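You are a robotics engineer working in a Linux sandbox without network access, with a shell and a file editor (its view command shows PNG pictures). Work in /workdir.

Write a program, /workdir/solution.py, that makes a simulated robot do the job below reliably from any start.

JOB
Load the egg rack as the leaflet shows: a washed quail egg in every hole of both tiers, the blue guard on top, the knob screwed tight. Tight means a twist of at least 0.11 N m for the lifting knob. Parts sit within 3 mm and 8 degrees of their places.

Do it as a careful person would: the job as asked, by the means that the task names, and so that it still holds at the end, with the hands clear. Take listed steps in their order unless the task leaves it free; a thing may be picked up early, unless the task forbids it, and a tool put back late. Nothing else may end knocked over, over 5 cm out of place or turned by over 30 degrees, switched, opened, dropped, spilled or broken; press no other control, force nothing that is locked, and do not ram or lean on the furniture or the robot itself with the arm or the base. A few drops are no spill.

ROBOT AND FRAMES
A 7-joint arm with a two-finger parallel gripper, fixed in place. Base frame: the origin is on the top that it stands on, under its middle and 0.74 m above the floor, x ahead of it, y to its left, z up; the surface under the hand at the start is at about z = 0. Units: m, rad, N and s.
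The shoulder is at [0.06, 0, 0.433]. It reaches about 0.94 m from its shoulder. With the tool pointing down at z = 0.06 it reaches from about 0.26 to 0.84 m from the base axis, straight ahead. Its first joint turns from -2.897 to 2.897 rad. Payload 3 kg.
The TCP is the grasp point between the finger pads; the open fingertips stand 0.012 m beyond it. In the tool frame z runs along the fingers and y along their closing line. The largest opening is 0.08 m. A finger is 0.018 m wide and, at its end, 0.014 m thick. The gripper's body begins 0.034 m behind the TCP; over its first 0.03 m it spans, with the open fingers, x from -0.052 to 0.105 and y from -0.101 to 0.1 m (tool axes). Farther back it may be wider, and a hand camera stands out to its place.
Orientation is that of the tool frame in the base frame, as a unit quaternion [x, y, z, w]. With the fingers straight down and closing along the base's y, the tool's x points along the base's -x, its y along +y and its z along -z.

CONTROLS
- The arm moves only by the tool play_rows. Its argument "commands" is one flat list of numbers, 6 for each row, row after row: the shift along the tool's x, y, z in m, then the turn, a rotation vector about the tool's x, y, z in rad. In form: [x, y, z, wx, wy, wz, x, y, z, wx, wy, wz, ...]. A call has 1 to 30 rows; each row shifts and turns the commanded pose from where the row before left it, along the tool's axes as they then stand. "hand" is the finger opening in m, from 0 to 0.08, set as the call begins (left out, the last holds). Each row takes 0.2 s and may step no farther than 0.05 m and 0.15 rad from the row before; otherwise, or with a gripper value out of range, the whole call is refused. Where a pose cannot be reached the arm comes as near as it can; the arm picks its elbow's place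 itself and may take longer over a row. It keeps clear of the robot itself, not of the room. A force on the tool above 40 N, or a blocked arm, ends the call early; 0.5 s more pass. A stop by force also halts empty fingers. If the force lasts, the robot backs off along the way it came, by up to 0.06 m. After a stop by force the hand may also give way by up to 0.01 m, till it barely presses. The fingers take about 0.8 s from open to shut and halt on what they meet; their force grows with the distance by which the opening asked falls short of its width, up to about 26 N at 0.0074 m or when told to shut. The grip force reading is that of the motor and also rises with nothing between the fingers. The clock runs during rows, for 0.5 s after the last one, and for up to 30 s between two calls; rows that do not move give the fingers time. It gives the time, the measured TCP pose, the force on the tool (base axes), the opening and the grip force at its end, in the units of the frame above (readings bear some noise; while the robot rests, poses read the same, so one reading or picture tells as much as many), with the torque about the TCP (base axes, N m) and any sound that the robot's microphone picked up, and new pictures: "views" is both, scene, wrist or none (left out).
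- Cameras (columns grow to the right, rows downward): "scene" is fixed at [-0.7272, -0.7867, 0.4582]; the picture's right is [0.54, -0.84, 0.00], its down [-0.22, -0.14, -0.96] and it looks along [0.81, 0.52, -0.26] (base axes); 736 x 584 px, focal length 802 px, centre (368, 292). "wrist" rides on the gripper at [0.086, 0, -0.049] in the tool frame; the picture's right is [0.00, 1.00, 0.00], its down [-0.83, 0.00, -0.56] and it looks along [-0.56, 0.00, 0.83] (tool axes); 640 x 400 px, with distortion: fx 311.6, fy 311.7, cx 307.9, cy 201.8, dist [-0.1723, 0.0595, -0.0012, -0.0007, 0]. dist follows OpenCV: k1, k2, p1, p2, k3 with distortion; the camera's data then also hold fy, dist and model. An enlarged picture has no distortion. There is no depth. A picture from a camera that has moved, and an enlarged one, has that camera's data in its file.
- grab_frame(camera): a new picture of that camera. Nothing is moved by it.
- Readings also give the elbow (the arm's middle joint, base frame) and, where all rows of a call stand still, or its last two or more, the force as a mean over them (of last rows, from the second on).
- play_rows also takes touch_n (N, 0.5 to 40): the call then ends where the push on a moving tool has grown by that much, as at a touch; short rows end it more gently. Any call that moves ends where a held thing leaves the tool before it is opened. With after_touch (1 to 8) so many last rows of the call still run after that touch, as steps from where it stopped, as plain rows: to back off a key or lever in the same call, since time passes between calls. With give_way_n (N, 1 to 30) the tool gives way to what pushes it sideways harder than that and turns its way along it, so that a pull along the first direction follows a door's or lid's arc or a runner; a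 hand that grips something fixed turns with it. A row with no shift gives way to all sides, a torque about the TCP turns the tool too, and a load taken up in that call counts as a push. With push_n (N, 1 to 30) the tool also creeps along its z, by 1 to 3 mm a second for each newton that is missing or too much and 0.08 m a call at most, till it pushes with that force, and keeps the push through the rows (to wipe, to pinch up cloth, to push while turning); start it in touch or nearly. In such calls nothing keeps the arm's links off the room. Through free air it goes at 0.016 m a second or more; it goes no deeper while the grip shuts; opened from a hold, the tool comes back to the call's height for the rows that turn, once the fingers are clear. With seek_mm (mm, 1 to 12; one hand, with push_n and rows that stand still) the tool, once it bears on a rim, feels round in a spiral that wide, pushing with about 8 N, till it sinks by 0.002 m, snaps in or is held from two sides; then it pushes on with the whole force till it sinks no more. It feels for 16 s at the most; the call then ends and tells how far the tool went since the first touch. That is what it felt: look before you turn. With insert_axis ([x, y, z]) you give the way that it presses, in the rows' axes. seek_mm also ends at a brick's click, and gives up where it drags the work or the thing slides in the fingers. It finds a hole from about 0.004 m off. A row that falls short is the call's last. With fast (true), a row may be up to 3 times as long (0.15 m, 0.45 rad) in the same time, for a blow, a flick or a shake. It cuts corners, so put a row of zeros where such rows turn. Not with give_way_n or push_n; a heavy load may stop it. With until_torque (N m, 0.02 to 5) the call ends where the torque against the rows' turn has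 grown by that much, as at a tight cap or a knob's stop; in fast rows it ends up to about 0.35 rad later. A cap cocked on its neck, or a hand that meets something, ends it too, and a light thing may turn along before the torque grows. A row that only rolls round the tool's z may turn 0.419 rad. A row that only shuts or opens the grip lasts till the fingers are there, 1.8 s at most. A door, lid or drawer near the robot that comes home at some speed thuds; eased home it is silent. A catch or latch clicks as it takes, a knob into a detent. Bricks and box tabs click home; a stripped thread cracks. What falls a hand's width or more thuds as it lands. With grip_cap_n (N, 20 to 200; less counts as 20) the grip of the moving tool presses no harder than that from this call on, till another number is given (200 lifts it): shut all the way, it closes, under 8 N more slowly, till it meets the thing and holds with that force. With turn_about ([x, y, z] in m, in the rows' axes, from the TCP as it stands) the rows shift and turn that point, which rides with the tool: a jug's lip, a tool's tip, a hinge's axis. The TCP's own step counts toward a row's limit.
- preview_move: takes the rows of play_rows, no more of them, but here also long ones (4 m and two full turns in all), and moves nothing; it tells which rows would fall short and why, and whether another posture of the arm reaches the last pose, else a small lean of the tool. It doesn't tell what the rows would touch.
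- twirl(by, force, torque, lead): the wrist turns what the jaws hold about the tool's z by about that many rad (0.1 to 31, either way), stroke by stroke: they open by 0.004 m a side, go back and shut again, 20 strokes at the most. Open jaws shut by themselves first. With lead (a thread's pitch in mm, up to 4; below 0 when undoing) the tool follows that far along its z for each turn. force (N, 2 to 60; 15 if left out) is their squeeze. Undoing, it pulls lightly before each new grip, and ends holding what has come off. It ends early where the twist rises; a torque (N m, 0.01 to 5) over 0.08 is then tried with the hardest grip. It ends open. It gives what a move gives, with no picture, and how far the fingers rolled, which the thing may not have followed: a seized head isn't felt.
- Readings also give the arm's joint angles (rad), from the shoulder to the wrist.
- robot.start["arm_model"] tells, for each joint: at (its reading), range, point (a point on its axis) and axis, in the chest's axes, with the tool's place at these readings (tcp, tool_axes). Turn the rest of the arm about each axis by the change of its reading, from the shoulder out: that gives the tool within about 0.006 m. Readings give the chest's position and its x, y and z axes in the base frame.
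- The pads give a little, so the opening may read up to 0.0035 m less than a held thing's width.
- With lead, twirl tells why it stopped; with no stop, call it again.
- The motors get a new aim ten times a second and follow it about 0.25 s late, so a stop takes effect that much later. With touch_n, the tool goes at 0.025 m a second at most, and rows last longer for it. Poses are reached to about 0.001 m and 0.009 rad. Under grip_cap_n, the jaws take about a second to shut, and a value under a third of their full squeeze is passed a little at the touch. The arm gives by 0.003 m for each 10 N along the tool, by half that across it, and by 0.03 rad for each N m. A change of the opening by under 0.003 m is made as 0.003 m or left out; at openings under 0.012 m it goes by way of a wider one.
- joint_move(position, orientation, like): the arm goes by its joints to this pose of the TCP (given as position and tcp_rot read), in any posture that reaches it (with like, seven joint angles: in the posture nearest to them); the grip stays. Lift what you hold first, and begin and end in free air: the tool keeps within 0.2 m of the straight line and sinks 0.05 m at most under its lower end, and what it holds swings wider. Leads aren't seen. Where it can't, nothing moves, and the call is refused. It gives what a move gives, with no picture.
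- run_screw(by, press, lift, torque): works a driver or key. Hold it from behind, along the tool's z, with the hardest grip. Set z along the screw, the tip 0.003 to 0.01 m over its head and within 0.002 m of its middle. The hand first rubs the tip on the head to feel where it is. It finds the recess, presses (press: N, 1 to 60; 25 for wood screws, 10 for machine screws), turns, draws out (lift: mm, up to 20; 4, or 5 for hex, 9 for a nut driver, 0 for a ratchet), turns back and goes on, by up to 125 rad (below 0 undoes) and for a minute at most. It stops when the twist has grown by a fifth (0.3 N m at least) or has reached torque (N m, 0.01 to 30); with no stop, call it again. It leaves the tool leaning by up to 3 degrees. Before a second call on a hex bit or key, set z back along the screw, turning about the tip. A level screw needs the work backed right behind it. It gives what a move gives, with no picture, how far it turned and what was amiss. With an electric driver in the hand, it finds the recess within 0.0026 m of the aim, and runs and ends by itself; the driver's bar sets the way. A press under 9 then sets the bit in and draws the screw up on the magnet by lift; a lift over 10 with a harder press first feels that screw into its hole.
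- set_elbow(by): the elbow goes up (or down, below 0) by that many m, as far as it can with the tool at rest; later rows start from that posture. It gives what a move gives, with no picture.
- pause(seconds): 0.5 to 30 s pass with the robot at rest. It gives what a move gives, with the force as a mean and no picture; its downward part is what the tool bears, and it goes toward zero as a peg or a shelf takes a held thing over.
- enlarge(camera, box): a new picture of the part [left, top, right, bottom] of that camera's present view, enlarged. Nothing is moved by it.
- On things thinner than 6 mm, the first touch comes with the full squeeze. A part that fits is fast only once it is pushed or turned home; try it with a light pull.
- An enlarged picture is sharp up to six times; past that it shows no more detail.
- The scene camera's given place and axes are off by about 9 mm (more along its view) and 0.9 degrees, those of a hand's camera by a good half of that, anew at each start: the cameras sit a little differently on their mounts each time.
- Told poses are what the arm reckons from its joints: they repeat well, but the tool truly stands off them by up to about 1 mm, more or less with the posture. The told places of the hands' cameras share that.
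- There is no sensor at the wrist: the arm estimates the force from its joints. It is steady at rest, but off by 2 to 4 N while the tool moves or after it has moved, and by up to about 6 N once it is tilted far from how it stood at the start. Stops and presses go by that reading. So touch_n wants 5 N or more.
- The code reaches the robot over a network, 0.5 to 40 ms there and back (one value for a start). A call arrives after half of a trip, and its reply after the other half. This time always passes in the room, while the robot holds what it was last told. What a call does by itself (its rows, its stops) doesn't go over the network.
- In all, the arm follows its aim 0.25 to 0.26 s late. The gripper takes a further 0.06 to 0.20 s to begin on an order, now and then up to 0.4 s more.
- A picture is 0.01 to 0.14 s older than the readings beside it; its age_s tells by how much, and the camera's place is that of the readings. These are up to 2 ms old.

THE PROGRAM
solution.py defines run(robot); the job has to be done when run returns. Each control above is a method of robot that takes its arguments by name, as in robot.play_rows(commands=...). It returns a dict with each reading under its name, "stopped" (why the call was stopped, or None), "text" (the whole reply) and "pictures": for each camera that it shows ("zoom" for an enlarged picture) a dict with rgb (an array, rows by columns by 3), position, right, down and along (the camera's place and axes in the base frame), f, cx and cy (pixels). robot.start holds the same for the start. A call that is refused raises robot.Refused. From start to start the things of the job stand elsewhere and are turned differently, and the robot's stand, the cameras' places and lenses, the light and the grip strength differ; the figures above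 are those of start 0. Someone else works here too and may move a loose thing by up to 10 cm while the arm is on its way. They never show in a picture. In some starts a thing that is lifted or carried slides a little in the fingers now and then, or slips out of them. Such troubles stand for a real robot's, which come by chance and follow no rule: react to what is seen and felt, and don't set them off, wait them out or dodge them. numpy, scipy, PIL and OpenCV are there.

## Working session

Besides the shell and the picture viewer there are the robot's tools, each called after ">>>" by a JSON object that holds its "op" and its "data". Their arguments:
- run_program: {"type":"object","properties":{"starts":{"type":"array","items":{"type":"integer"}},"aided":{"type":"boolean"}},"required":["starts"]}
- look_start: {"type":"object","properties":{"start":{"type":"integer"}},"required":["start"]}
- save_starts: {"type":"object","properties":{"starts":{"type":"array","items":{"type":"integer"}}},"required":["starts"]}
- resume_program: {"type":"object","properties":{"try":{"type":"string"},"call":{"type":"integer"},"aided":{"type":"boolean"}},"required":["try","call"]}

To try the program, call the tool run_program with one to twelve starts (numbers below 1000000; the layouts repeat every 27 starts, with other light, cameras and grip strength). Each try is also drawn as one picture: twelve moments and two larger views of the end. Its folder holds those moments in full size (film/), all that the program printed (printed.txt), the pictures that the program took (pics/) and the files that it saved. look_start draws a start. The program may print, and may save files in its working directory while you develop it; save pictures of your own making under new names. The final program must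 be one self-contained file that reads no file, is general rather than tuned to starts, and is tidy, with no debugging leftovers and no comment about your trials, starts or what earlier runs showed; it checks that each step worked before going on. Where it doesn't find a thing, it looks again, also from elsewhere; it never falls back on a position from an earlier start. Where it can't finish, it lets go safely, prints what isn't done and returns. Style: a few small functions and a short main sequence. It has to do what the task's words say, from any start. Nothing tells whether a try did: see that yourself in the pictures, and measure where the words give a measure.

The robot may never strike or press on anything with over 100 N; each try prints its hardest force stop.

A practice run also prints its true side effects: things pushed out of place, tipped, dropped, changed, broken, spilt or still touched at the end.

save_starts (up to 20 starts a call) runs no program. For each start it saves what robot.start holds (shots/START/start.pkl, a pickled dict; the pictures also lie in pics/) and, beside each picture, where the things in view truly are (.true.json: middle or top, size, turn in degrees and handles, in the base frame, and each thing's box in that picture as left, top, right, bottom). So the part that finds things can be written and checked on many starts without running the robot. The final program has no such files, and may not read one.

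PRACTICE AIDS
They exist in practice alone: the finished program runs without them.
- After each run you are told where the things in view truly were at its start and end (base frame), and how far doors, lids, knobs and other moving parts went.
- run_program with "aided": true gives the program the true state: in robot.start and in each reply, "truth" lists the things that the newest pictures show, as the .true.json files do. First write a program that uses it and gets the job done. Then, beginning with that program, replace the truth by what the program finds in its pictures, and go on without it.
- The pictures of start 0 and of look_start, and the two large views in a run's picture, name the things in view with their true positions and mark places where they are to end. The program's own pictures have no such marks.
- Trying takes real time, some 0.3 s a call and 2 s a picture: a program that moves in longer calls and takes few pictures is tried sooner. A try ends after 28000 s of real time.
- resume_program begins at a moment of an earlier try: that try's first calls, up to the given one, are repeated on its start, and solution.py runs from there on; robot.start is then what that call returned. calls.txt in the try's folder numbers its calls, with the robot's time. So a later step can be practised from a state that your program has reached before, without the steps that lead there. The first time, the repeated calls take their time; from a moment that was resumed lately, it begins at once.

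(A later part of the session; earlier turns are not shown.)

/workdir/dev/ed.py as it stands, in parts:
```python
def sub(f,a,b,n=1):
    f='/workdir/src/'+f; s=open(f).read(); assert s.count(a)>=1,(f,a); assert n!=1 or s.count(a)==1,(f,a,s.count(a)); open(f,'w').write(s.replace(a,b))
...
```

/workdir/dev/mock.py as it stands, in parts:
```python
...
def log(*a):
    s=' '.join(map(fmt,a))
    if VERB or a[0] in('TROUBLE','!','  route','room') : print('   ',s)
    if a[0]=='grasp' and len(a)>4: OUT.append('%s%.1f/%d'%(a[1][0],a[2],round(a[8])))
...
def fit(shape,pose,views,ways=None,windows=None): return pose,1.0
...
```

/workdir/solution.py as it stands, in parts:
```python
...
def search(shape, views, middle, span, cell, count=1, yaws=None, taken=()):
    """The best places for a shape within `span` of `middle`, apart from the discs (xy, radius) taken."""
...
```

```bash
cd /workdir && cat src/d_arm.py src/e_cell.py | grep -v '#DBG$'
```

```text
# ---------------------------------------------------------------- the arm

SHOULDER = np.array([0.06, 0.0])
STAND = np.array([(-0.21, -0.135), (0.147, 0.205)])          # corners of the plate that carries the arm
PAD = np.array([0.0, 0.0, 0.003])                            # the middle of the pads, in the tool frame
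HAND_BOXES = np.array([((-0.021, -0.103, -0.060), (0.021, 0.103, -0.034)),      # body
                       ((-0.030, -0.103, -0.107), (0.030, 0.103, -0.060)),
                       ((-0.053, -0.018, -0.085), (-0.020, 0.018, -0.046)),     # box on its back
                       ((0.078, -0.014, -0.084), (0.113, 0.014, -0.049)),       # camera
                       ((0.020, -0.006, -0.100), (0.050, 0.006, -0.080)),       # its bracket
                       ((0.050, -0.006, -0.092), (0.080, 0.006, -0.068)),
                       ((-0.045, -0.045, -0.107), (0.045, 0.045, -0.098)),      # flange
                       ((-0.060, -0.103, -0.150), (0.050, 0.103, -0.107)),
                       ((-0.048, -0.048, -0.260), (0.048, 0.048, -0.150))])
STAND_BULK = np.vstack([balls(polygon(np.array([(-0.2, -0.125, 0.085), (0.137, -0.125, 0.085),
                                                (0.137, 0.195, 0.085), (-0.2, 0.195, 0.085)]), 24)[:, 0], 0.02),
                        column(0.04, 0.12, 0.9, (-0.16, 0.167))])
TRUNK_BULK = np.vstack([column(0.072, 0.13, 0.3, SHOULDER), column(0.095, 0.36, 0.44, SHOULDER)])
POSTURES = [(0, 0), (1, 0), (-1, 0), (0.4, 1.9), (-0.4, -1.9)]      # first guesses for the 3rd and 5th joint
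SWIVELLED = [(1.2, -1.3), (-1.2, 1.3), (1.9, 1.5), (-1.9, -1.5)]    # with the elbow far to one side
TRAVEL_HEIGHT, SAFE_HEIGHT = 0.195, 0.33
CHANCE = np.random.default_rng(0)


def attitude(yaw, lean):
    """The tool's turn. Its camera looks toward `yaw`, and the hand's top leans that way by `lean`."""
    return frame(turn=yaw * UP) @ frame(turn=(0, lean + np.pi, 0))


def box_gaps(tools, boxes, bulk):
    """For each tool pose, the least gap between the hand's boxes and the balls."""
    local = np.einsum("nbi,nij->nbj", bulk[:, :3] - tools[:, None, :3, 3], tools[:, :3, :3]).astype(np.float32)
    gaps = [np.linalg.norm(local - np.clip(local, low, high), axis=2) for low, high in boxes.astype(np.float32)]
    return np.min(np.min(gaps, 0) - bulk[:, 3], 1, initial=1.0)


def ball_gaps(centres, radii, bulk):
    """For each set of balls, (n, m, 3), the least gap to the other balls."""
    gaps = cdist(centres.reshape(-1, 3), bulk[:, :3]) - bulk[:, 3]
    return np.min(gaps.min(1, initial=1.0).reshape(len(centres), -1) - radii, 1)


def joint_rates(tools, pivots, axes):
    """How each joint shifts and turns the tool."""
    return np.dstack([np.cross(axes, tools[:, None, :3, 3] - pivots), 0.3 * axes])


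class Arm:
    """The robot's moves, and the model of its joints."""

    def __init__(self, robot):
        self.robot = robot
        self.note(robot.start)
        model, chest = robot.start["arm_model"], np.array(robot.start["chest position"])
        self.home, self.home_pose = np.array(model["at"]), self.pose
        self.low, self.high = np.array(model["range"]).T
        self.pivots = model["point"] + chest
        self.axes = model["axis"] / np.linalg.norm(model["axis"], axis=1)[:, None]

    def note(self, reply):
        self.pose = frame(reply["position"], Rotation.from_quat(reply["tcp_rot"]).as_rotvec())
        self.joints, self.opening = np.array(reply["joint angles"]), reply["grip_width"]
        return reply

    def forward(self, joints):
        """For rows of joint angles: the tool's poses, and each joint's pivot and axis."""
        links, pivots, axes = np.tile(np.eye(4), (len(joints), 1, 1)), [], []
        for angles, pivot, axis in zip((joints - self.home).T[..., None, None], self.pivots, self.axes):
            pivots.append(links[:, :3, :3] @ pivot + links[:, :3, 3])
            axes.append(links[:, :3, :3] @ axis)
            cross = np.cross(np.eye(3), axis)
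            links[:, :3, :3] = links[:, :3, :3] @ (np.eye(3) + np.sin(angles) * cross
                                                   + (1 - np.cos(angles)) * (cross @ cross))
            links[:, :3, 3] = pivots[-1] - links[:, :3, :3] @ pivot
        return links @ self.home_pose, np.stack(pivots, 1), np.stack(axes, 1)

    def inverse(self, goals, joints, rounds, ease=1.0):
        """Joint angles for the goals, from the given ones on and away from their stops; and which arrive."""
        for left in range(rounds, 0, -1):
            tools, pivots, axes = self.forward(joints)
            turn = Rotation.from_matrix(goals[:, :3, :3] @ tools[:, :3, :3].transpose(0, 2, 1))
            error = np.c_[goals[:, :3, 3] - tools[:, :3, 3], 0.3 * turn.as_rotvec()][..., None]
            rates = joint_rates(tools, pivots, axes)
            push = (0.6 * (np.exp((self.low - joints) / 0.12) - np.exp((joints - self.high) / 0.12))
                    - joints * [0, 0, 0.08, 0, 0, 0, 0])[..., None] * ease * (left > 4)
            back = rates.transpose(0, 2, 1)
            step = (push + rates @ np.linalg.solve(back @ rates + 1e-4 * np.eye(6), error - back @ push))[..., 0]
            joints = np.clip(joints + step / np.maximum(1, abs(step).max(1) / 0.4)[:, None], self.low, self.high)
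        return joints, np.linalg.norm(error[..., 0], axis=1) < 0.0005

    def links(self, joints):
        """Balls along the wrist and the forearm: their centres for each posture, and their radii."""
        _, pivots, axes = self.forward(joints)
        elbow, wrist, side = pivots[:, 3], pivots[:, 5], axes[:, 5]
        up = -axes[:, 4]
        centres = [pivots[:, 6] - 0.1 * axes[:, 6], wrist, wrist + 0.075 * side, wrist + 0.1 * up + 0.07 * side,
                   wrist + 0.2 * up + 0.03 * side, wrist + 0.32 * up, elbow]
        return np.stack(centres, 1), np.array([0.06, 0.06, 0.055, 0.045, 0.06, 0.07, 0.1])

    def shoulder_gaps(self, joints):
        """How much nearer the wrist and the hand may come to the shoulder's housing."""
        tools, pivots, axes = self.forward(joints)
        housing = pivots[:, 1, None] + axes[:, 1, None] * [[-0.065], [0], [0.065]]
        centres, radii = self.links(joints)
        wrist = np.linalg.norm(centres[:, :3, None] - housing[:, None], axis=3).min(2) - radii[:3] - 0.1
        local = np.einsum("nbi,nij->nbj", housing - tools[:, None, :3, 3], tools[:, :3, :3])[:, :, None]
        hand = np.linalg.norm(local - np.clip(local, HAND_BOXES[:, 0], HAND_BOXES[:, 1]), axis=3) - 0.075
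        return np.minimum(wrist.min(1), hand.min((1, 2)))

    def rows(self, pose, goals, step):
        rows = []
        for goal in goals:
            change = inv(pose) @ goal
            turn = Rotation.from_matrix(change[:3, :3]).as_rotvec()
            count = int(max(np.linalg.norm(change[:3, 3]) / step, np.linalg.norm(turn) / 0.12)) + 1
            rows += [np.r_[Rotation.from_rotvec(-turn * k / count).apply(change[:3, 3]), turn] / count
                     for k in range(count)]
            pose = goal
        return np.array(rows)

    def reaches(self, goals):
        commands = self.rows(self.pose, goals, 0.03)[:30].ravel().tolist()
        return "would fall short" not in self.robot.preview_move(commands=commands)["text"]

    def move(self, *goals, step=0.03, aim=None, **options):
        """Go through the goals on straight lines. Tells why the move was stopped, if it was.

        `aim` is the pose commanded last, for a tool that something has held off it.
        """
        rows = self.rows(self.pose if aim is None else aim, goals, step)
        for first in range(0, len(rows), 30):
            reply = self.note(self.robot.play_rows(commands=rows[first:first + 30].ravel().tolist(), **options))
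            if reply["stopped"]:
                return reply["stopped"]

    def grip(self, opening, **options):
        self.note(self.robot.play_rows(commands=[0.0] * 6, hand=opening, **options))

    def rest(self):
        self.note(self.robot.pause(seconds=0.5))

    def rise(self):
        return self.move(shifted(self.pose, max(0.0, SAFE_HEIGHT - self.pose[2, 3]) * UP), step=0.015)

    def swing(self, joints, halvings=3):
        """Go to a posture on a straight line of the joints. Tells why the move was stopped, if it was."""
        if abs(joints - self.joints)[:6].max() < 1.3 or not halvings:
            goal = self.forward(joints[None])[0][0]
            try:
                return self.note(self.robot.joint_move(
                    position=goal[:3, 3].tolist(), orientation=Rotation.from_matrix(goal[:3, :3]).as_quat().tolist(),
                    like=joints.tolist()))["stopped"]
            except self.robot.Refused:
                if not halvings:
                    return self.move(goal)
        return self.swing((self.joints + joints) / 2, halvings - 1) or self.swing(joints, halvings - 1)


class Planner:
    """Rates ways of the tool by how clear they keep of the things, the room and the joints' stops."""

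    def __init__(self, arm, things, opening, load, whim):
        self.arm, self.load, self.whim = arm, load, whim
        self.boxes = np.vstack([HAND_BOXES, finger_boxes(opening)])
        self.small = np.vstack([np.zeros((0, 4))] + [t.bulk() for t in things if t.shape not in (LEAFLET, WALL)])
        self.room = np.vstack([STAND_BULK] + [t.bulk() for t in things if t.shape in (LEAFLET, WALL)])

    def hand_risk(self, tools):
        """1 is a touch."""
        corners = np.vstack([np.stack(np.meshgrid(*box.T), -1).reshape(-1, 3) for box in HAND_BOXES])
        lowest = (tools[:, 2, :3] @ corners.T).min(1) + tools[:, 2, 3]
        middle = tools[:, :3, 3].mean(0)
        span = np.linalg.norm(tools[:, :3, 3] - middle, axis=1).max()
        small, room = (bulk[np.linalg.norm(bulk[:, :3] - middle, axis=1) - bulk[:, 3] < span + reach]
                       for bulk, reach in ((self.small, 0.19), (np.vstack([self.room, TRUNK_BULK]), 0.3)))
        return np.max([np.exp(-(box_gaps(tools, self.boxes, small) - 0.0005) / 0.003),
                       np.exp(-(box_gaps(tools, self.boxes, room) - 0.003) / 0.012),
                       np.exp(-(lowest - 0.018) / 0.003)], 0)

    def arm_risk(self, joints):
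        centres, radii = self.arm.links(joints)
        gaps = [ball_gaps(centres, radii, np.vstack([self.room, self.small[::3]])) - 0.005,
                ball_gaps(centres[:, :3], radii[:3], TRUNK_BULK), self.arm.shoulder_gaps(joints),
                np.min(centres[..., 2] - radii, 1) - 0.03]
        stops = np.minimum(joints - self.arm.low, self.arm.high - joints).min(1)
        return np.maximum(np.exp(-np.min(gaps, 0) / 0.015), np.exp(-(stops - 0.03) / 0.08))

    def working_risk(self, joints):
        """As arm_risk, and the arm has to be able to move the tool every way."""
        agility = np.linalg.svd(joint_rates(*self.arm.forward(joints)), compute_uv=False)[:, -1]
        return np.maximum(self.arm_risk(joints), np.exp(-(agility - 0.02) / 0.025))

    def rate(self, ways, guesses=POSTURES):
        """The cost of each way, (n, k, 4, 4), infinite if it can't be gone; and the posture to begin it in."""
        ways = np.array(ways)
        costs, postures = np.full(len(ways), np.inf), np.zeros((len(ways), 7))
        risks = self.hand_risk(ways.reshape(-1, 4, 4)).reshape(len(ways), -1).max(1)
        clear = np.repeat(np.flatnonzero(risks < 1), len(guesses))
        if not len(clear):
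            return costs, postures
        first = ways[clear, 0]
        azimuth = np.arctan2(*(first[:, :2, 3] - SHOULDER).T[::-1])
        elbow, wrist = np.resize(guesses, (len(clear), 2)).T
        roll = wrapped(azimuth - np.arctan2(-first[:, 0, 1], first[:, 1, 1]) - 0.8 * wrist + 0.8) - 0.8
        joints = np.stack(np.broadcast_arrays(azimuth - elbow, 0.4, elbow, 2.3, wrist, 0.7 - 0.3 * abs(wrist), roll), 1)
        begin, arrived = self.arm.inverse(first, np.clip(joints, self.arm.low, self.arm.high), 30)
        joints, risk = begin, self.working_risk(begin)
        for goals in ways[clear].transpose(1, 0, 2, 3)[1:]:
            joints, there = self.arm.inverse(goals, joints, 8, 0.3)
            arrived, risk = arrived & there, np.maximum(risk, self.working_risk(joints))
        total = (2 * risks[clear] + risk + 0.06 * abs(begin[:, [2, 4]]).sum(1)
                 + 0.05 * abs(begin - self.arm.joints).max(1) + self.whim * CHANCE.random(len(ways))[clear])
        for k in np.flatnonzero(arrived & (risk < 1)):
            if total[k] < costs[clear[k]]:
                costs[clear[k]], postures[clear[k]] = total[k], begin[k]
        return costs, postures

    def clear(self, first, last):
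        """Whether the risk on a straight line of the joints is small, or no more than at its start."""
        joints = np.linspace(first, last, 4 + int(abs(last - first).max() * 14))
        tools = self.arm.forward(joints)[0]
        gaps = box_gaps(tools, self.boxes, self.small)
        if self.load is not None:
            centres = np.einsum("nij,bj->nbi", tools[:, :3, :3], self.load[:, :3]) + tools[:, None, :3, 3]
            gaps = np.min([gaps, centres[..., 2].min(1) - 0.03,
                           ball_gaps(centres, self.load[:, 3], np.vstack([self.small, self.room, TRUNK_BULK]))], 0)
        risks = np.array([self.hand_risk(tools), self.arm_risk(joints), np.exp(-(gaps - 0.012) / 0.02)])
        return np.all(risks <= np.maximum(0.7, 1.05 * risks[:, :1]))

    def way_up(self, joints):
        """From this posture to the height for travel, if the way is clear."""
        tool = self.arm.forward(joints[None])[0]
        rise = TRAVEL_HEIGHT - tool[0, 2, 3]
        (above,), (arrived,) = self.arm.inverse(shifted(tool, rise * UP), joints[None], 10, 0.3)
        return [joints, above] if rise > 0.015 and arrived and self.clear(joints, above) else [joints]

    def route(self, goal):
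        """Postures that lead to the goal: ways branch out from both ends toward high postures till two meet."""
        trees = [[self.way_up(end)] for end in (self.arm.joints, goal)]
        for turn in range(400):
            way = trees[turn % 2][-1]
            if turn:
                target = self.arm.joints + CHANCE.random(7) * (goal - self.arm.joints)
                target = target * [1, 0, 0.3, 0, 1, 0, 1] + [0, 0, 0, 2.3, 0, 0.8, 0] + CHANCE.normal(0, 0.25, 7)
                way = min(trees[turn % 2], key=lambda known: np.linalg.norm(known[-1] - target))
                way = way + [way[-1] + (target - way[-1]) * CHANCE.uniform(0.15, 1)]
                if not self.clear(*way[-2:]):
                    continue
                trees[turn % 2].append(way)
            other = min(trees[1 - turn % 2], key=lambda known: np.linalg.norm(known[-1] - way[-1]))
            if all(self.clear(end, (way[-1] + other[-1]) / 2) for end in (way[-1], other[-1])):
                return (other + way[::-1] if turn % 2 else way + other[::-1])[1:]
        return []

# ---------------------------------------------------------------- knowing where things are
< truncated lines 256-288 >
...or thing in [self.rack, *self.loose, *self.scenery] if thing and thing is not without]
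        load = self.held and self.held.bulk()
        return Planner(self.arm, things, opening or self.arm.opening, load, 0.3 * min(self.attempt, 5))

    def aside(self, most):
        """An angle by which later attempts look from elsewhere."""
        return CHANCE.uniform(-most, most) * (self.attempt > 0)

    def travel(self, posture):
        route = self.planner().route(posture)
        if not route:
            self.check(self.arm.rise())
            route = self.planner().route(posture)
        if not route:
            raise Trouble("there is no clear way for the arm")
        for joints in route:
            self.check(self.arm.swing(joints))

    def check(self, stopped):
        if stopped:
            raise Trouble("the arm was stopped: " + stopped)

    def picture(self, thing=None, margin=0.0, masked=True):
        """A view from where the hand is: the whole one, or enlarged round a thing."""
        self.arm.rest()
        if thing is None:
            picture = self.robot.grab_frame(camera="wrist")["pictures"]["wrist"]
        else:
            camera = self.arm.pose @ self.mount
            points = apply(thing.pose, thing.shape.outline(apply(inv(thing.pose), camera[:3, 3]))[:, 0])
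            pixels = self.lens.pixels(points[:, None] + polar(margin, YAWS[::4]), camera).reshape(-1, 2)
            size = np.array(self.lens.free.shape[::-1])
            low, high = np.clip(pixels.min(0) - 6, 0, size - size // 6), np.clip(pixels.max(0) + 6, 0, size)
            box = np.r_[low, np.maximum(high, low + size // 6)].astype(int).tolist()
            picture = self.robot.enlarge(camera="wrist", box=box)["pictures"]["zoom"]
        view = View(picture, self.arm.pose, self.arm.opening, self.mount)
        if self.held and masked:
            bulk = self.held.bulk()
            view.hide(apply(self.arm.pose, bulk[:, None, :3] + (bulk[:, 3, None, None] + 0.002)
                            * np.vstack([np.eye(3), -np.eye(3)])).reshape(-1, 3))
        return view

    def face(self, point, distances, turns, ray=(0, 0, 1)):
        """Go where the camera has the point on a ray, with the tool turned in one of these ways."""
        rays = RAYS_PAST_DISC if self.held and self.held.shape.period else np.array([ray])
        spots = [apply(self.mount, distance * ray / np.linalg.norm(ray)) for distance in distances for ray in rays]
        tools = np.array([shifted(turn, point - apply(turn, spot)) for spot in spots for turn in turns])
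        costs, postures = self.planner().rate(tools[:, None])
        costs += 0.1 * np.repeat(np.arange(len(spots)), len(turns))
        costs[tools[:, 2, 3] < (TRAVEL_HEIGHT if self.held else 0)] = np.inf
        if np.isfinite(costs.min()):
            self.travel(postures[costs.argmin()])
        return np.isfinite(costs.min())

    def views_round(self, thing, height, stations, margin=0.012):
        """Enlarged views of a thing, each from about one station: bearing, lean (degrees) and distance."""
        point = apply(thing.pose, height * UP)
        outward = np.arctan2(*(point[:2] - SHOULDER)[::-1]) + self.aside(25) * DEG
        for bearing, lean, distance in stations:
            turns = [attitude(outward + (bearing + off) * DEG, (lean + more) * DEG)
                     for off in (-25, 0, 25) for more in (-8, 8)]
            if self.face(point, (distance, distance + 0.05, distance + 0.1), turns):
                yield self.picture(thing, margin)

    def fan(self):
        """Views of the whole top, from high above."""
        self.check(self.arm.move(shifted(self.arm.pose, (0.42 - self.arm.pose[2, 3]) * UP)))
        for azimuth in (np.array([80, 40, 0, -40, -80]) + self.aside(20)) * DEG * np.copysign(1, self.arm.pose[1, 3]):
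            goal = shifted(attitude(azimuth, 15 * DEG), polar(0.33, azimuth, 0.5) + np.r_[SHOULDER, 0])
            self.travel(self.arm.inverse(goal[None], np.array([[azimuth, 0, 0, 2.2, 0, 1.2, 0]]), 20)[0][0])
            yield self.picture()

    def overview(self, point):
        """A whole view from above a point."""
        outward = np.arctan2(*(point[:2] - SHOULDER)[::-1]) + self.aside(40) * DEG
        turns = [attitude(outward + off * DEG, lean * DEG) for off in (-25, 0, 25) for lean in (8, 20)]
        self.face(np.r_[point[:2], 0.02], (0.44, 0.52), turns, (0, -0.18, 1))
        return self.picture()

    def look_down(self, point):
        """Hold the camera right over a point."""
        outward = np.arctan2(*(point[:2] - SHOULDER)[::-1]) + self.aside(40) * DEG
        self.face(point, (0.24, 0.29), [attitude(outward + off * DEG, 34 * DEG) for off in (-30, 0, 30)])

    def get_bearings(self):
        """Find the rack, the tray and the leaflet, and check the camera's mount by views of one tier."""
        views = list(self.fan())
        guard, = find(GUARD, views, WORK_MIDDLE, WORK_SPAN, 0.003)
        tiers = find(TIER, views, guard.pose[:2, 3], 0.3, count=2, besides=[guard])
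        self.rack, = find(rack_shape([]), views, guard.pose[:2, 3], 0.4, besides=[guard, *tiers], yaws=[0])
        between = (tiers[0].pose[:3, 3] + tiers[1].pose[:3, 3]) / 2
        tray, = find(TRAY, views, between, 0.16, 0.004, yaws=np.arange(0, np.pi, 2 * DEG))
        if apply(inv(tray.pose), between)[0] > 0:
            tray.pose = tray.pose @ frame(turn=np.pi * UP)
        middle, span = self.rack.pose[:3, 3], 0.25 + 0.04 * self.attempt
        yaws = yaw_of(tray.pose) + np.arange(-24, 25, 2) * DEG
        leaflet, = find(LEAFLET, views, middle + 0.25 * tray.pose[:3, 0], span - 0.03, 0.005, yaws=yaws)
        board, = find(BOARD, views, middle + 0.8 * (middle - tray.pose[:3, 3]), span, 0.004, yaws=yaws)
        wall = Thing(WALL, upright(leaflet.pose[:2, 3], 0.0, yaw_of(board.pose)))
        self.scenery, self.loose = [tray, board, leaflet, wall], [guard, *tiers]
        self.refit_scenery(views)
        tiers.sort(key=lambda thing: abs(np.linalg.norm(thing.pose[:2, 3] - SHOULDER) - 0.45))
        tier = tiers[self.attempt % 2]
        close = list(self.views_round(tier, 0.003, ((-90, 40, 0.17), (-40, 0, 0.25), (0, 40, 0.28),
                                                    (40, 0, 0.18), (90, 40, 0.19), (170, 5, 0.19))))
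        self.mount = self.mount @ mount_error_from(tier, close, views)
        for view in views:
            view.camera = view.tool @ self.mount
        self.refit_scenery(views)
        self.spot_rack(views)

    def spot_rack(self, views):
        rack, discs = self.rack, [thing for thing in self.loose if thing.shape.period]
        rack.pose = find(rack.shape, views, rack.pose[:3, 3], 0.14, besides=discs, yaws=[yaw_of(rack.pose)])[0].pose

    def refit_scenery(self, views):
        for thing in self.scenery[:3]:
            thing.pose, match = fit(thing.shape, thing.pose, views, windows=(0.02, 0.012, 0.008, 0.005))

    def take_stock(self):
        """Find all the parts that are still to go on. What is missing from the tray is sought all round it."""
        tray, board, _, wall = (thing.pose for thing in self.scenery)
        views = [self.overview(pose[:3, 3]) for pose in (tray, self.rack.pose, board)]
        barred, found = [(apply(wall, (20, 0, 0))[:2], 20), (STAND.mean(0), 0.22)], []
        for shape, count in Counter(self.wanted).items():
            besides = [thing for thing in [self.rack, *found] if not (shape.tilts and thing.shape.period)]
            if shape is EGG:
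                found += find(shape, views, board[:3, 3], 0.2, count=count, besides=besides)
                continue
            try:
                found += find(shape, views, tray[:3, 3], 0.2, count=count, besides=besides, taken=barred)
            except Lost:
                views += self.fan()
                found += find(shape, views, tray[:3, 3], 0.45, count=count, besides=besides, taken=barred)
        for thing in (thing for thing in found if thing.shape is not EGG):
            thing.pose[2, 3] = self.ground(thing, found)
            thing.pose = fit(thing.shape, thing.pose, views, windows=(0.007, 0.005, 0.004, 0.003))[0]
        self.loose, self.stocked = found, True

    def ground(self, part, others):
        """The height of what a part lies on: the top, the tray, or a disc."""
        on_tray = np.all(abs(apply(inv(self.scenery[0].pose), part.pose[:3, 3])[:2]) < TRAY_SIZE / 2)
        on_disc = any(disc.shape.period and 0 < apart(disc.pose, part.pose) < disc.shape.radius for disc in others)
        return TRAY_TOP * on_tray + DISC_TOP * on_disc

    def measure_rack(self):
        """Find the rack, and measure its place and the turn of its hexagon from several sides."""
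        rack = self.rack
        self.spot_rack([self.overview(rack.pose[:3, 3])])
        stations = [(bearing, 0, 0.17) for bearing in (-70, 0, 70, 125, -125, 180)]
        views = list(islice(self.views_round(rack, 0.1, stations), 3))
        if len(views) < 2:
            raise Trouble("can't get a view of the rack")
        pose = fit(rack.shape, find(rack.shape, views, rack.pose[:3, 3], 0.02, 0.001,
                                    yaws=[yaw_of(rack.pose)])[0].pose, views)[0]
        pose = scan(rack.shape, [pose @ frame(turn=yaw * UP) for yaw in np.arange(-30, 30) * DEG], views, 0.0001)
        rack.pose, match = fit(rack.shape, pose, views, windows=(0.0007, 0.0005, 0.0003, 0.0003))
        if match < FAIR_MATCH:
            raise Trouble("can't make out the rack's post")
        self.post_yaw = yaw_of(rack.pose)

    def check_rack(self):
        """Measure the rack from where the hand is. If it has moved far, it is sought anew."""
        if self.sight(self.rack) > 0.004:
            self.measure_rack()
            raise Trouble("the rack is not where it was")

    def sight(self, thing):
        """Measure a thing that stands in front of the camera. Gives how far it is from where it was thought."""
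        view, shape, was = self.picture(thing, 0.025), thing.shape, thing.middle()
        spot, guesses = np.r_[was[:2], shape.underside(thing.pose)], [thing.pose]
        for pose in search(shape, [view], was, 0.014, 0.001, 1, [yaw_of(thing.pose)] if thing is self.rack else None):
            spot[:2], turn = pose[:2, 3], wrapped(yaw_of(pose) - yaw_of(thing.pose), shape.period or 1e-9)
            guesses.append(nudged(thing.pose, np.r_[spot[:2] - was[:2], 0, turn * UP]))
        ways = LEVEL[:2] if thing is self.rack and not self.mounted else LEVEL
        pose, match = best_of(fit(shape, scan(shape, round_about(guess, 0.006), [view], 0.0005), [view], ways)
                              for guess in guesses)
        if shape.tilts:
            pose, match = best_of([(pose, match + 0.05), any_way_up(shape, spot, view)])
        elif shape in (TIER, GUARD) and match < 0.75:
            pose, match = best_of([(pose, match + 0.05), propped_up(shape, pose, view)])
        elif thing is self.rack and self.mounted and match < 0.75:
            turned = scan(shape, [pose @ frame(turn=yaw * DEG * UP) for yaw in range(-30, 30, 2)], [view], 0.0007)
            pose, match = best_of([(pose, match + 0.02), fit(shape, turned, [view])])
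        if match < (0.6 if shape.tilts else FAIR_MATCH):
            return np.inf
        followed = follow_speckles(thing.skin, view, pose) if thing.skin else None
        thing.pose = pose if followed is None else followed
        if shape is EGG and not thing.skin:
            thing.skin = speckles(view, pose)
        return np.linalg.norm(thing.middle() - was)

    def measure_held(self):
        """See how the part lies in the fingers: it may have slid along the pads, or swung round them."""
        shape, guess = self.held.shape, self.arm.pose @ self.held.pose
        view = self.picture(Thing(shape, guess), 0.014, masked=False)
        along, across = view.tool[:3, [0, 2]].T, view.tool[:3, 1]
        ways = np.vstack([np.c_[0.003 * along, 0 * along], np.r_[0, 0, 0, 0.02 * across]])
        ways = ANY_WAY if shape.period else ways[:2] if shape is EGG else ways
        near = scan(shape, round_about(guess, 0.004, along), [view], 0.0003)
        far = scan(shape, [shifted(view.tool @ frame(PAD, (0, swing * DEG, 0)) @ frame(-PAD) @ self.held.pose,
                                   slide * UP + drift * np.cross(across, UP))
                           for swing in ([0] if shape is EGG else range(-18, 19, 3))
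                           for slide in np.arange(-0.016, 0.004, 0.0015)
                           for drift in np.arange(-0.008, 0.009, 0.002)], [view], 0.0005)
        near, far = fit(shape, near, [view], ways, FINE[2:]), fit(shape, far, [view], ways)
        pose, match = near if near[1] > far[1] - 0.02 else far
        if match < FAIR_MATCH:
            raise Trouble("can't make out the " + shape.name + " in the hand")
        self.held.pose = inv(view.tool) @ pose

    def seek_on_post(self, shape, low):
        """The pose of a part that is on the post, at this height or above it; None if there is none."""
        heights = np.arange(low - 0.001, STUD_TOP + 0.002, 0.0015)
        poses = [self.rack.pose @ frame(z * UP, yaw * UP) for z in heights
                 for yaw in np.arange(0, shape.period or 1e-6, 4 * DEG)]
        stations = [(bearing, 0, 0.2) for bearing in (-60, 60, 0, 125, -125, 180)]
        views = list(islice(self.views_round(self.rack, heights.mean(), stations, 0.03), 2))
        if len(views) == 2:
            pose, match = fit(shape, scan(shape, poses, views, 0.0007), views, ANY_WAY, (0.003, 0.003) + FINE)
            return pose if match > 0.6 and pose[2, 3] > low - 0.003 else None

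    def in_slot(self, slot):
        return next((part for part in self.mounted if np.linalg.norm(part.pose[:3, 3] - slot) < 0.01), None)

    def mount_part(self, part):
        self.wanted.remove(part.shape)
        if part.shape.period:
            self.rack.pose = upright(self.rack.pose[:2, 3], 0.0, self.post_yaw)
        self.mounted.append(Thing(part.shape, inv(self.rack.pose) @ part.pose, part.skin))
        self.rack.shape = rack_shape(self.mounted)

    def unmount(self, part):
        self.wanted.append(part.shape)
        self.mounted.remove(part)
        self.rack.shape = rack_shape(self.mounted)

    def inspect(self, part):
        """The pose in which the camera finds a mounted part, from here or from elsewhere; None if it doesn't."""
        thing = Thing(part.shape, self.rack.pose @ part.pose)
        others = self.views_round(thing, 0.0, [(bearing, 22, 0.2) for bearing in (0, -90, 90)])
        for view in chain([self.picture(thing, 0.01)], others):
            pose, match = fit(thing.shape, scan(thing.shape, round_about(thing.pose, 0.003), [view], 0.0005), [view])
            if match > FAIR_MATCH and apart(pose, thing.pose) < 0.005:
                pose = follow_speckles(part.skin, view, pose) if part.skin else pose
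                if pose is not None:
                    return pose
```

```bash
cd /workdir && sed -n 1,36p src/e_cell.py | grep -v '#DBG$'; python3 -m pyflakes solution.py 2>&1 | head; cat > dev/lint.py <<'EOF'
import ast, re, sys, collections
src = open('/workdir/solution.py').read()
tree = ast.parse(src)
for i, l in enumerate(src.splitlines(), 1):
    if len(l) > 120: print('long', i, len(l))
    if l.rstrip() != l: print('trail', i)
    if re.search(r'\blog\(|DBG|truth|open\(', l) and 'np.log' not in l: print('dbg', i, l)
loads = collections.Counter(n.id for n in ast.walk(tree) if isinstance(n, ast.Name) and isinstance(n.ctx, ast.Load))
attrs = collections.Counter(n.attr for n in ast.walk(tree) if isinstance(n, ast.Attribute) and isinstance(n.ctx, ast.Load))
for n in tree.body:
    names = []
    if isinstance(n, (ast.FunctionDef, ast.ClassDef)): names = [n.name]
    elif isinstance(n, ast.Assign): names = [x.id for t in n.targets for x in ast.walk(t) if isinstance(x, ast.Name)]
    elif isinstance(n, (ast.Import, ast.ImportFrom)): names = [(a.asname or a.name) for a in n.names]
    for x in names:
        if not loads[x]: print('unused global', x)
    if isinstance(n, ast.ClassDef):
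        for m in n.body:
            if isinstance(m, ast.FunctionDef) and not attrs[m.name] and not m.name.startswith('__'): print('unused method', m.name)
for n in ast.walk(tree):
    if isinstance(n, ast.Attribute) and isinstance(n.ctx, ast.Store) and not attrs[n.attr]: print('unused attr', n.attr, n.lineno)
    if isinstance(n, ast.FunctionDef):
        st = {x.id: x.lineno for x in ast.walk(n) if isinstance(x, ast.Name) and isinstance(x.ctx, ast.Store)}
        st.update({a.arg: n.lineno for a in n.args.args})
        ld = {x.id for x in ast.walk(n) if isinstance(x, ast.Name) and isinstance(x.ctx, ast.Load)}
        for k, v in st.items():
            if k not in ld and k not in ('_', 'self'): print('unused local', n.name, k, v)
EOF
python3 dev/lint.py
```

```text
# ---------------------------------------------------------------- knowing where things are

WORK_MIDDLE, WORK_SPAN = np.array([0.38, 0.05]), 0.62
RAYS_PAST_DISC = np.array([(0, -0.45, 1), (0.6, -0.4, 1), (-0.6, -0.4, 1)])     # in the camera's axes


def find(shape, views, middle, span, cell=0.002, count=1, besides=(), yaws=None, taken=()):
    taken = [*taken] + [(thing.pose[:2, 3], 0.07 if thing.shape.period else 0.02) for thing in besides]
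    poses = search(shape, views, middle, span, cell, count, yaws, taken)
    if len(poses) < count:
        raise Lost("can't find the " + shape.name)
    return [Thing(shape, pose) for pose in poses]


class Bench:
    """The robot, with what it knows of the things round it."""

    def __init__(self, robot):
        self.robot, self.arm = robot, Arm(robot)
        picture = robot.start["pictures"]["wrist"]
        axes = Rotation.from_matrix(np.column_stack([picture[k] for k in ("right", "down", "along")]))
        self.mount = inv(self.arm.pose) @ frame(picture["position"], axes.as_rotvec())      # the camera on the tool
        self.lens = View(picture, self.arm.pose, self.arm.opening, self.mount)
        self.wanted = [GUARD, TIER, TIER, SPACER, KNOB] + [EGG] * 12
        self.scenery = []                       # the tray, the egg board, the leaflet and the wall
        self.loose, self.stocked = [], False
        self.rack, self.mounted = None, []      # the poses of mounted parts are in the rack's frame
        self.held = None                        # and that of a held part in the tool's
        self.taken_from, self.post_yaw = None, 0.0
        self.turned = 0.0                       # how far the knob has been screwed
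        self.attempt = 0                        # later attempts at a step leave more of its way to chance

    def planner(self, opening=None, without=None):
        things = [thing for thing in [self.rack, *self.loose, *self.scenery] if thing and thing is not without]
        load = self.held and self.held.bulk()
        return Planner(self.arm, things, opening or self.arm.opening, load, 0.3 * min(self.attempt, 5))
python3.13: No module named pyflakes
unused local pads_outline eye 242
unused local outline_scores score 532
unused local refit_scenery match 1013
```

```bash
cd /workdir && grep -n -A3 'def refit_scenery' src/e_cell.py; grep -n 'scenery.*DBG' src/e_cell.py
```

```text
150:    def refit_scenery(self, views):
151-        for thing in self.scenery[:3]:
152-            thing.pose, match = fit(thing.shape, thing.pose, views, windows=(0.02, 0.012, 0.008, 0.005))
153-            log('scenery', thing.shape.name, thing.pose, match) #DBG
153:            log('scenery', thing.shape.name, thing.pose, match) #DBG
```

```bash
cd /workdir && python3 - <<'EOF'
exec(open('/workdir/dev/ed.py').read())
sub('e_cell.py', """            thing.pose, match = fit(thing.shape, thing.pose, views, windows=(0.02, 0.012, 0.008, 0.005))
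            log('scenery', thing.shape.name, thing.pose, match) #DBG
""", """            thing.pose = fit(thing.shape, thing.pose, views, windows=(0.02, 0.012, 0.008, 0.005))[0]
            log('scenery', thing.shape.name, thing.pose) #DBG
""")
EOF
./build.sh && timeout 200 python3 dev/mock.py 021_start29 | tail -3; ./build.sh final && python3 dev/lint.py; cp solution.py dev/final_a.py; rm -rf src_028; cp -r src src_028; df -h /workdir | tail -1
```

```text
1703 solution.py
    room (321.5 129.5 0.0 y0.0 t0.0) [34.47 6.08 0.00] 0.20 [0.72 0.52 -0.05 2.34 -0.27 1.05 -0.14]
The rack is loaded and its knob is tight.
021_start29 calls 685 28s t0.8/45 e1.4/10 e1.4/20 e1.0/10 e0.9/10 e0.9/10 e1.5/10 s2.1/15 t0.5/45 e1.9/10 e1.9/20 e1.5/20 e1.5/10 e1.3/10 e2.4/20 g1.1/0 k0.8/0
1616 solution.py
unused local pads_outline eye 242
unused local outline_scores score 532
/dev/vda        252G  9.9G   72G  13% /
```

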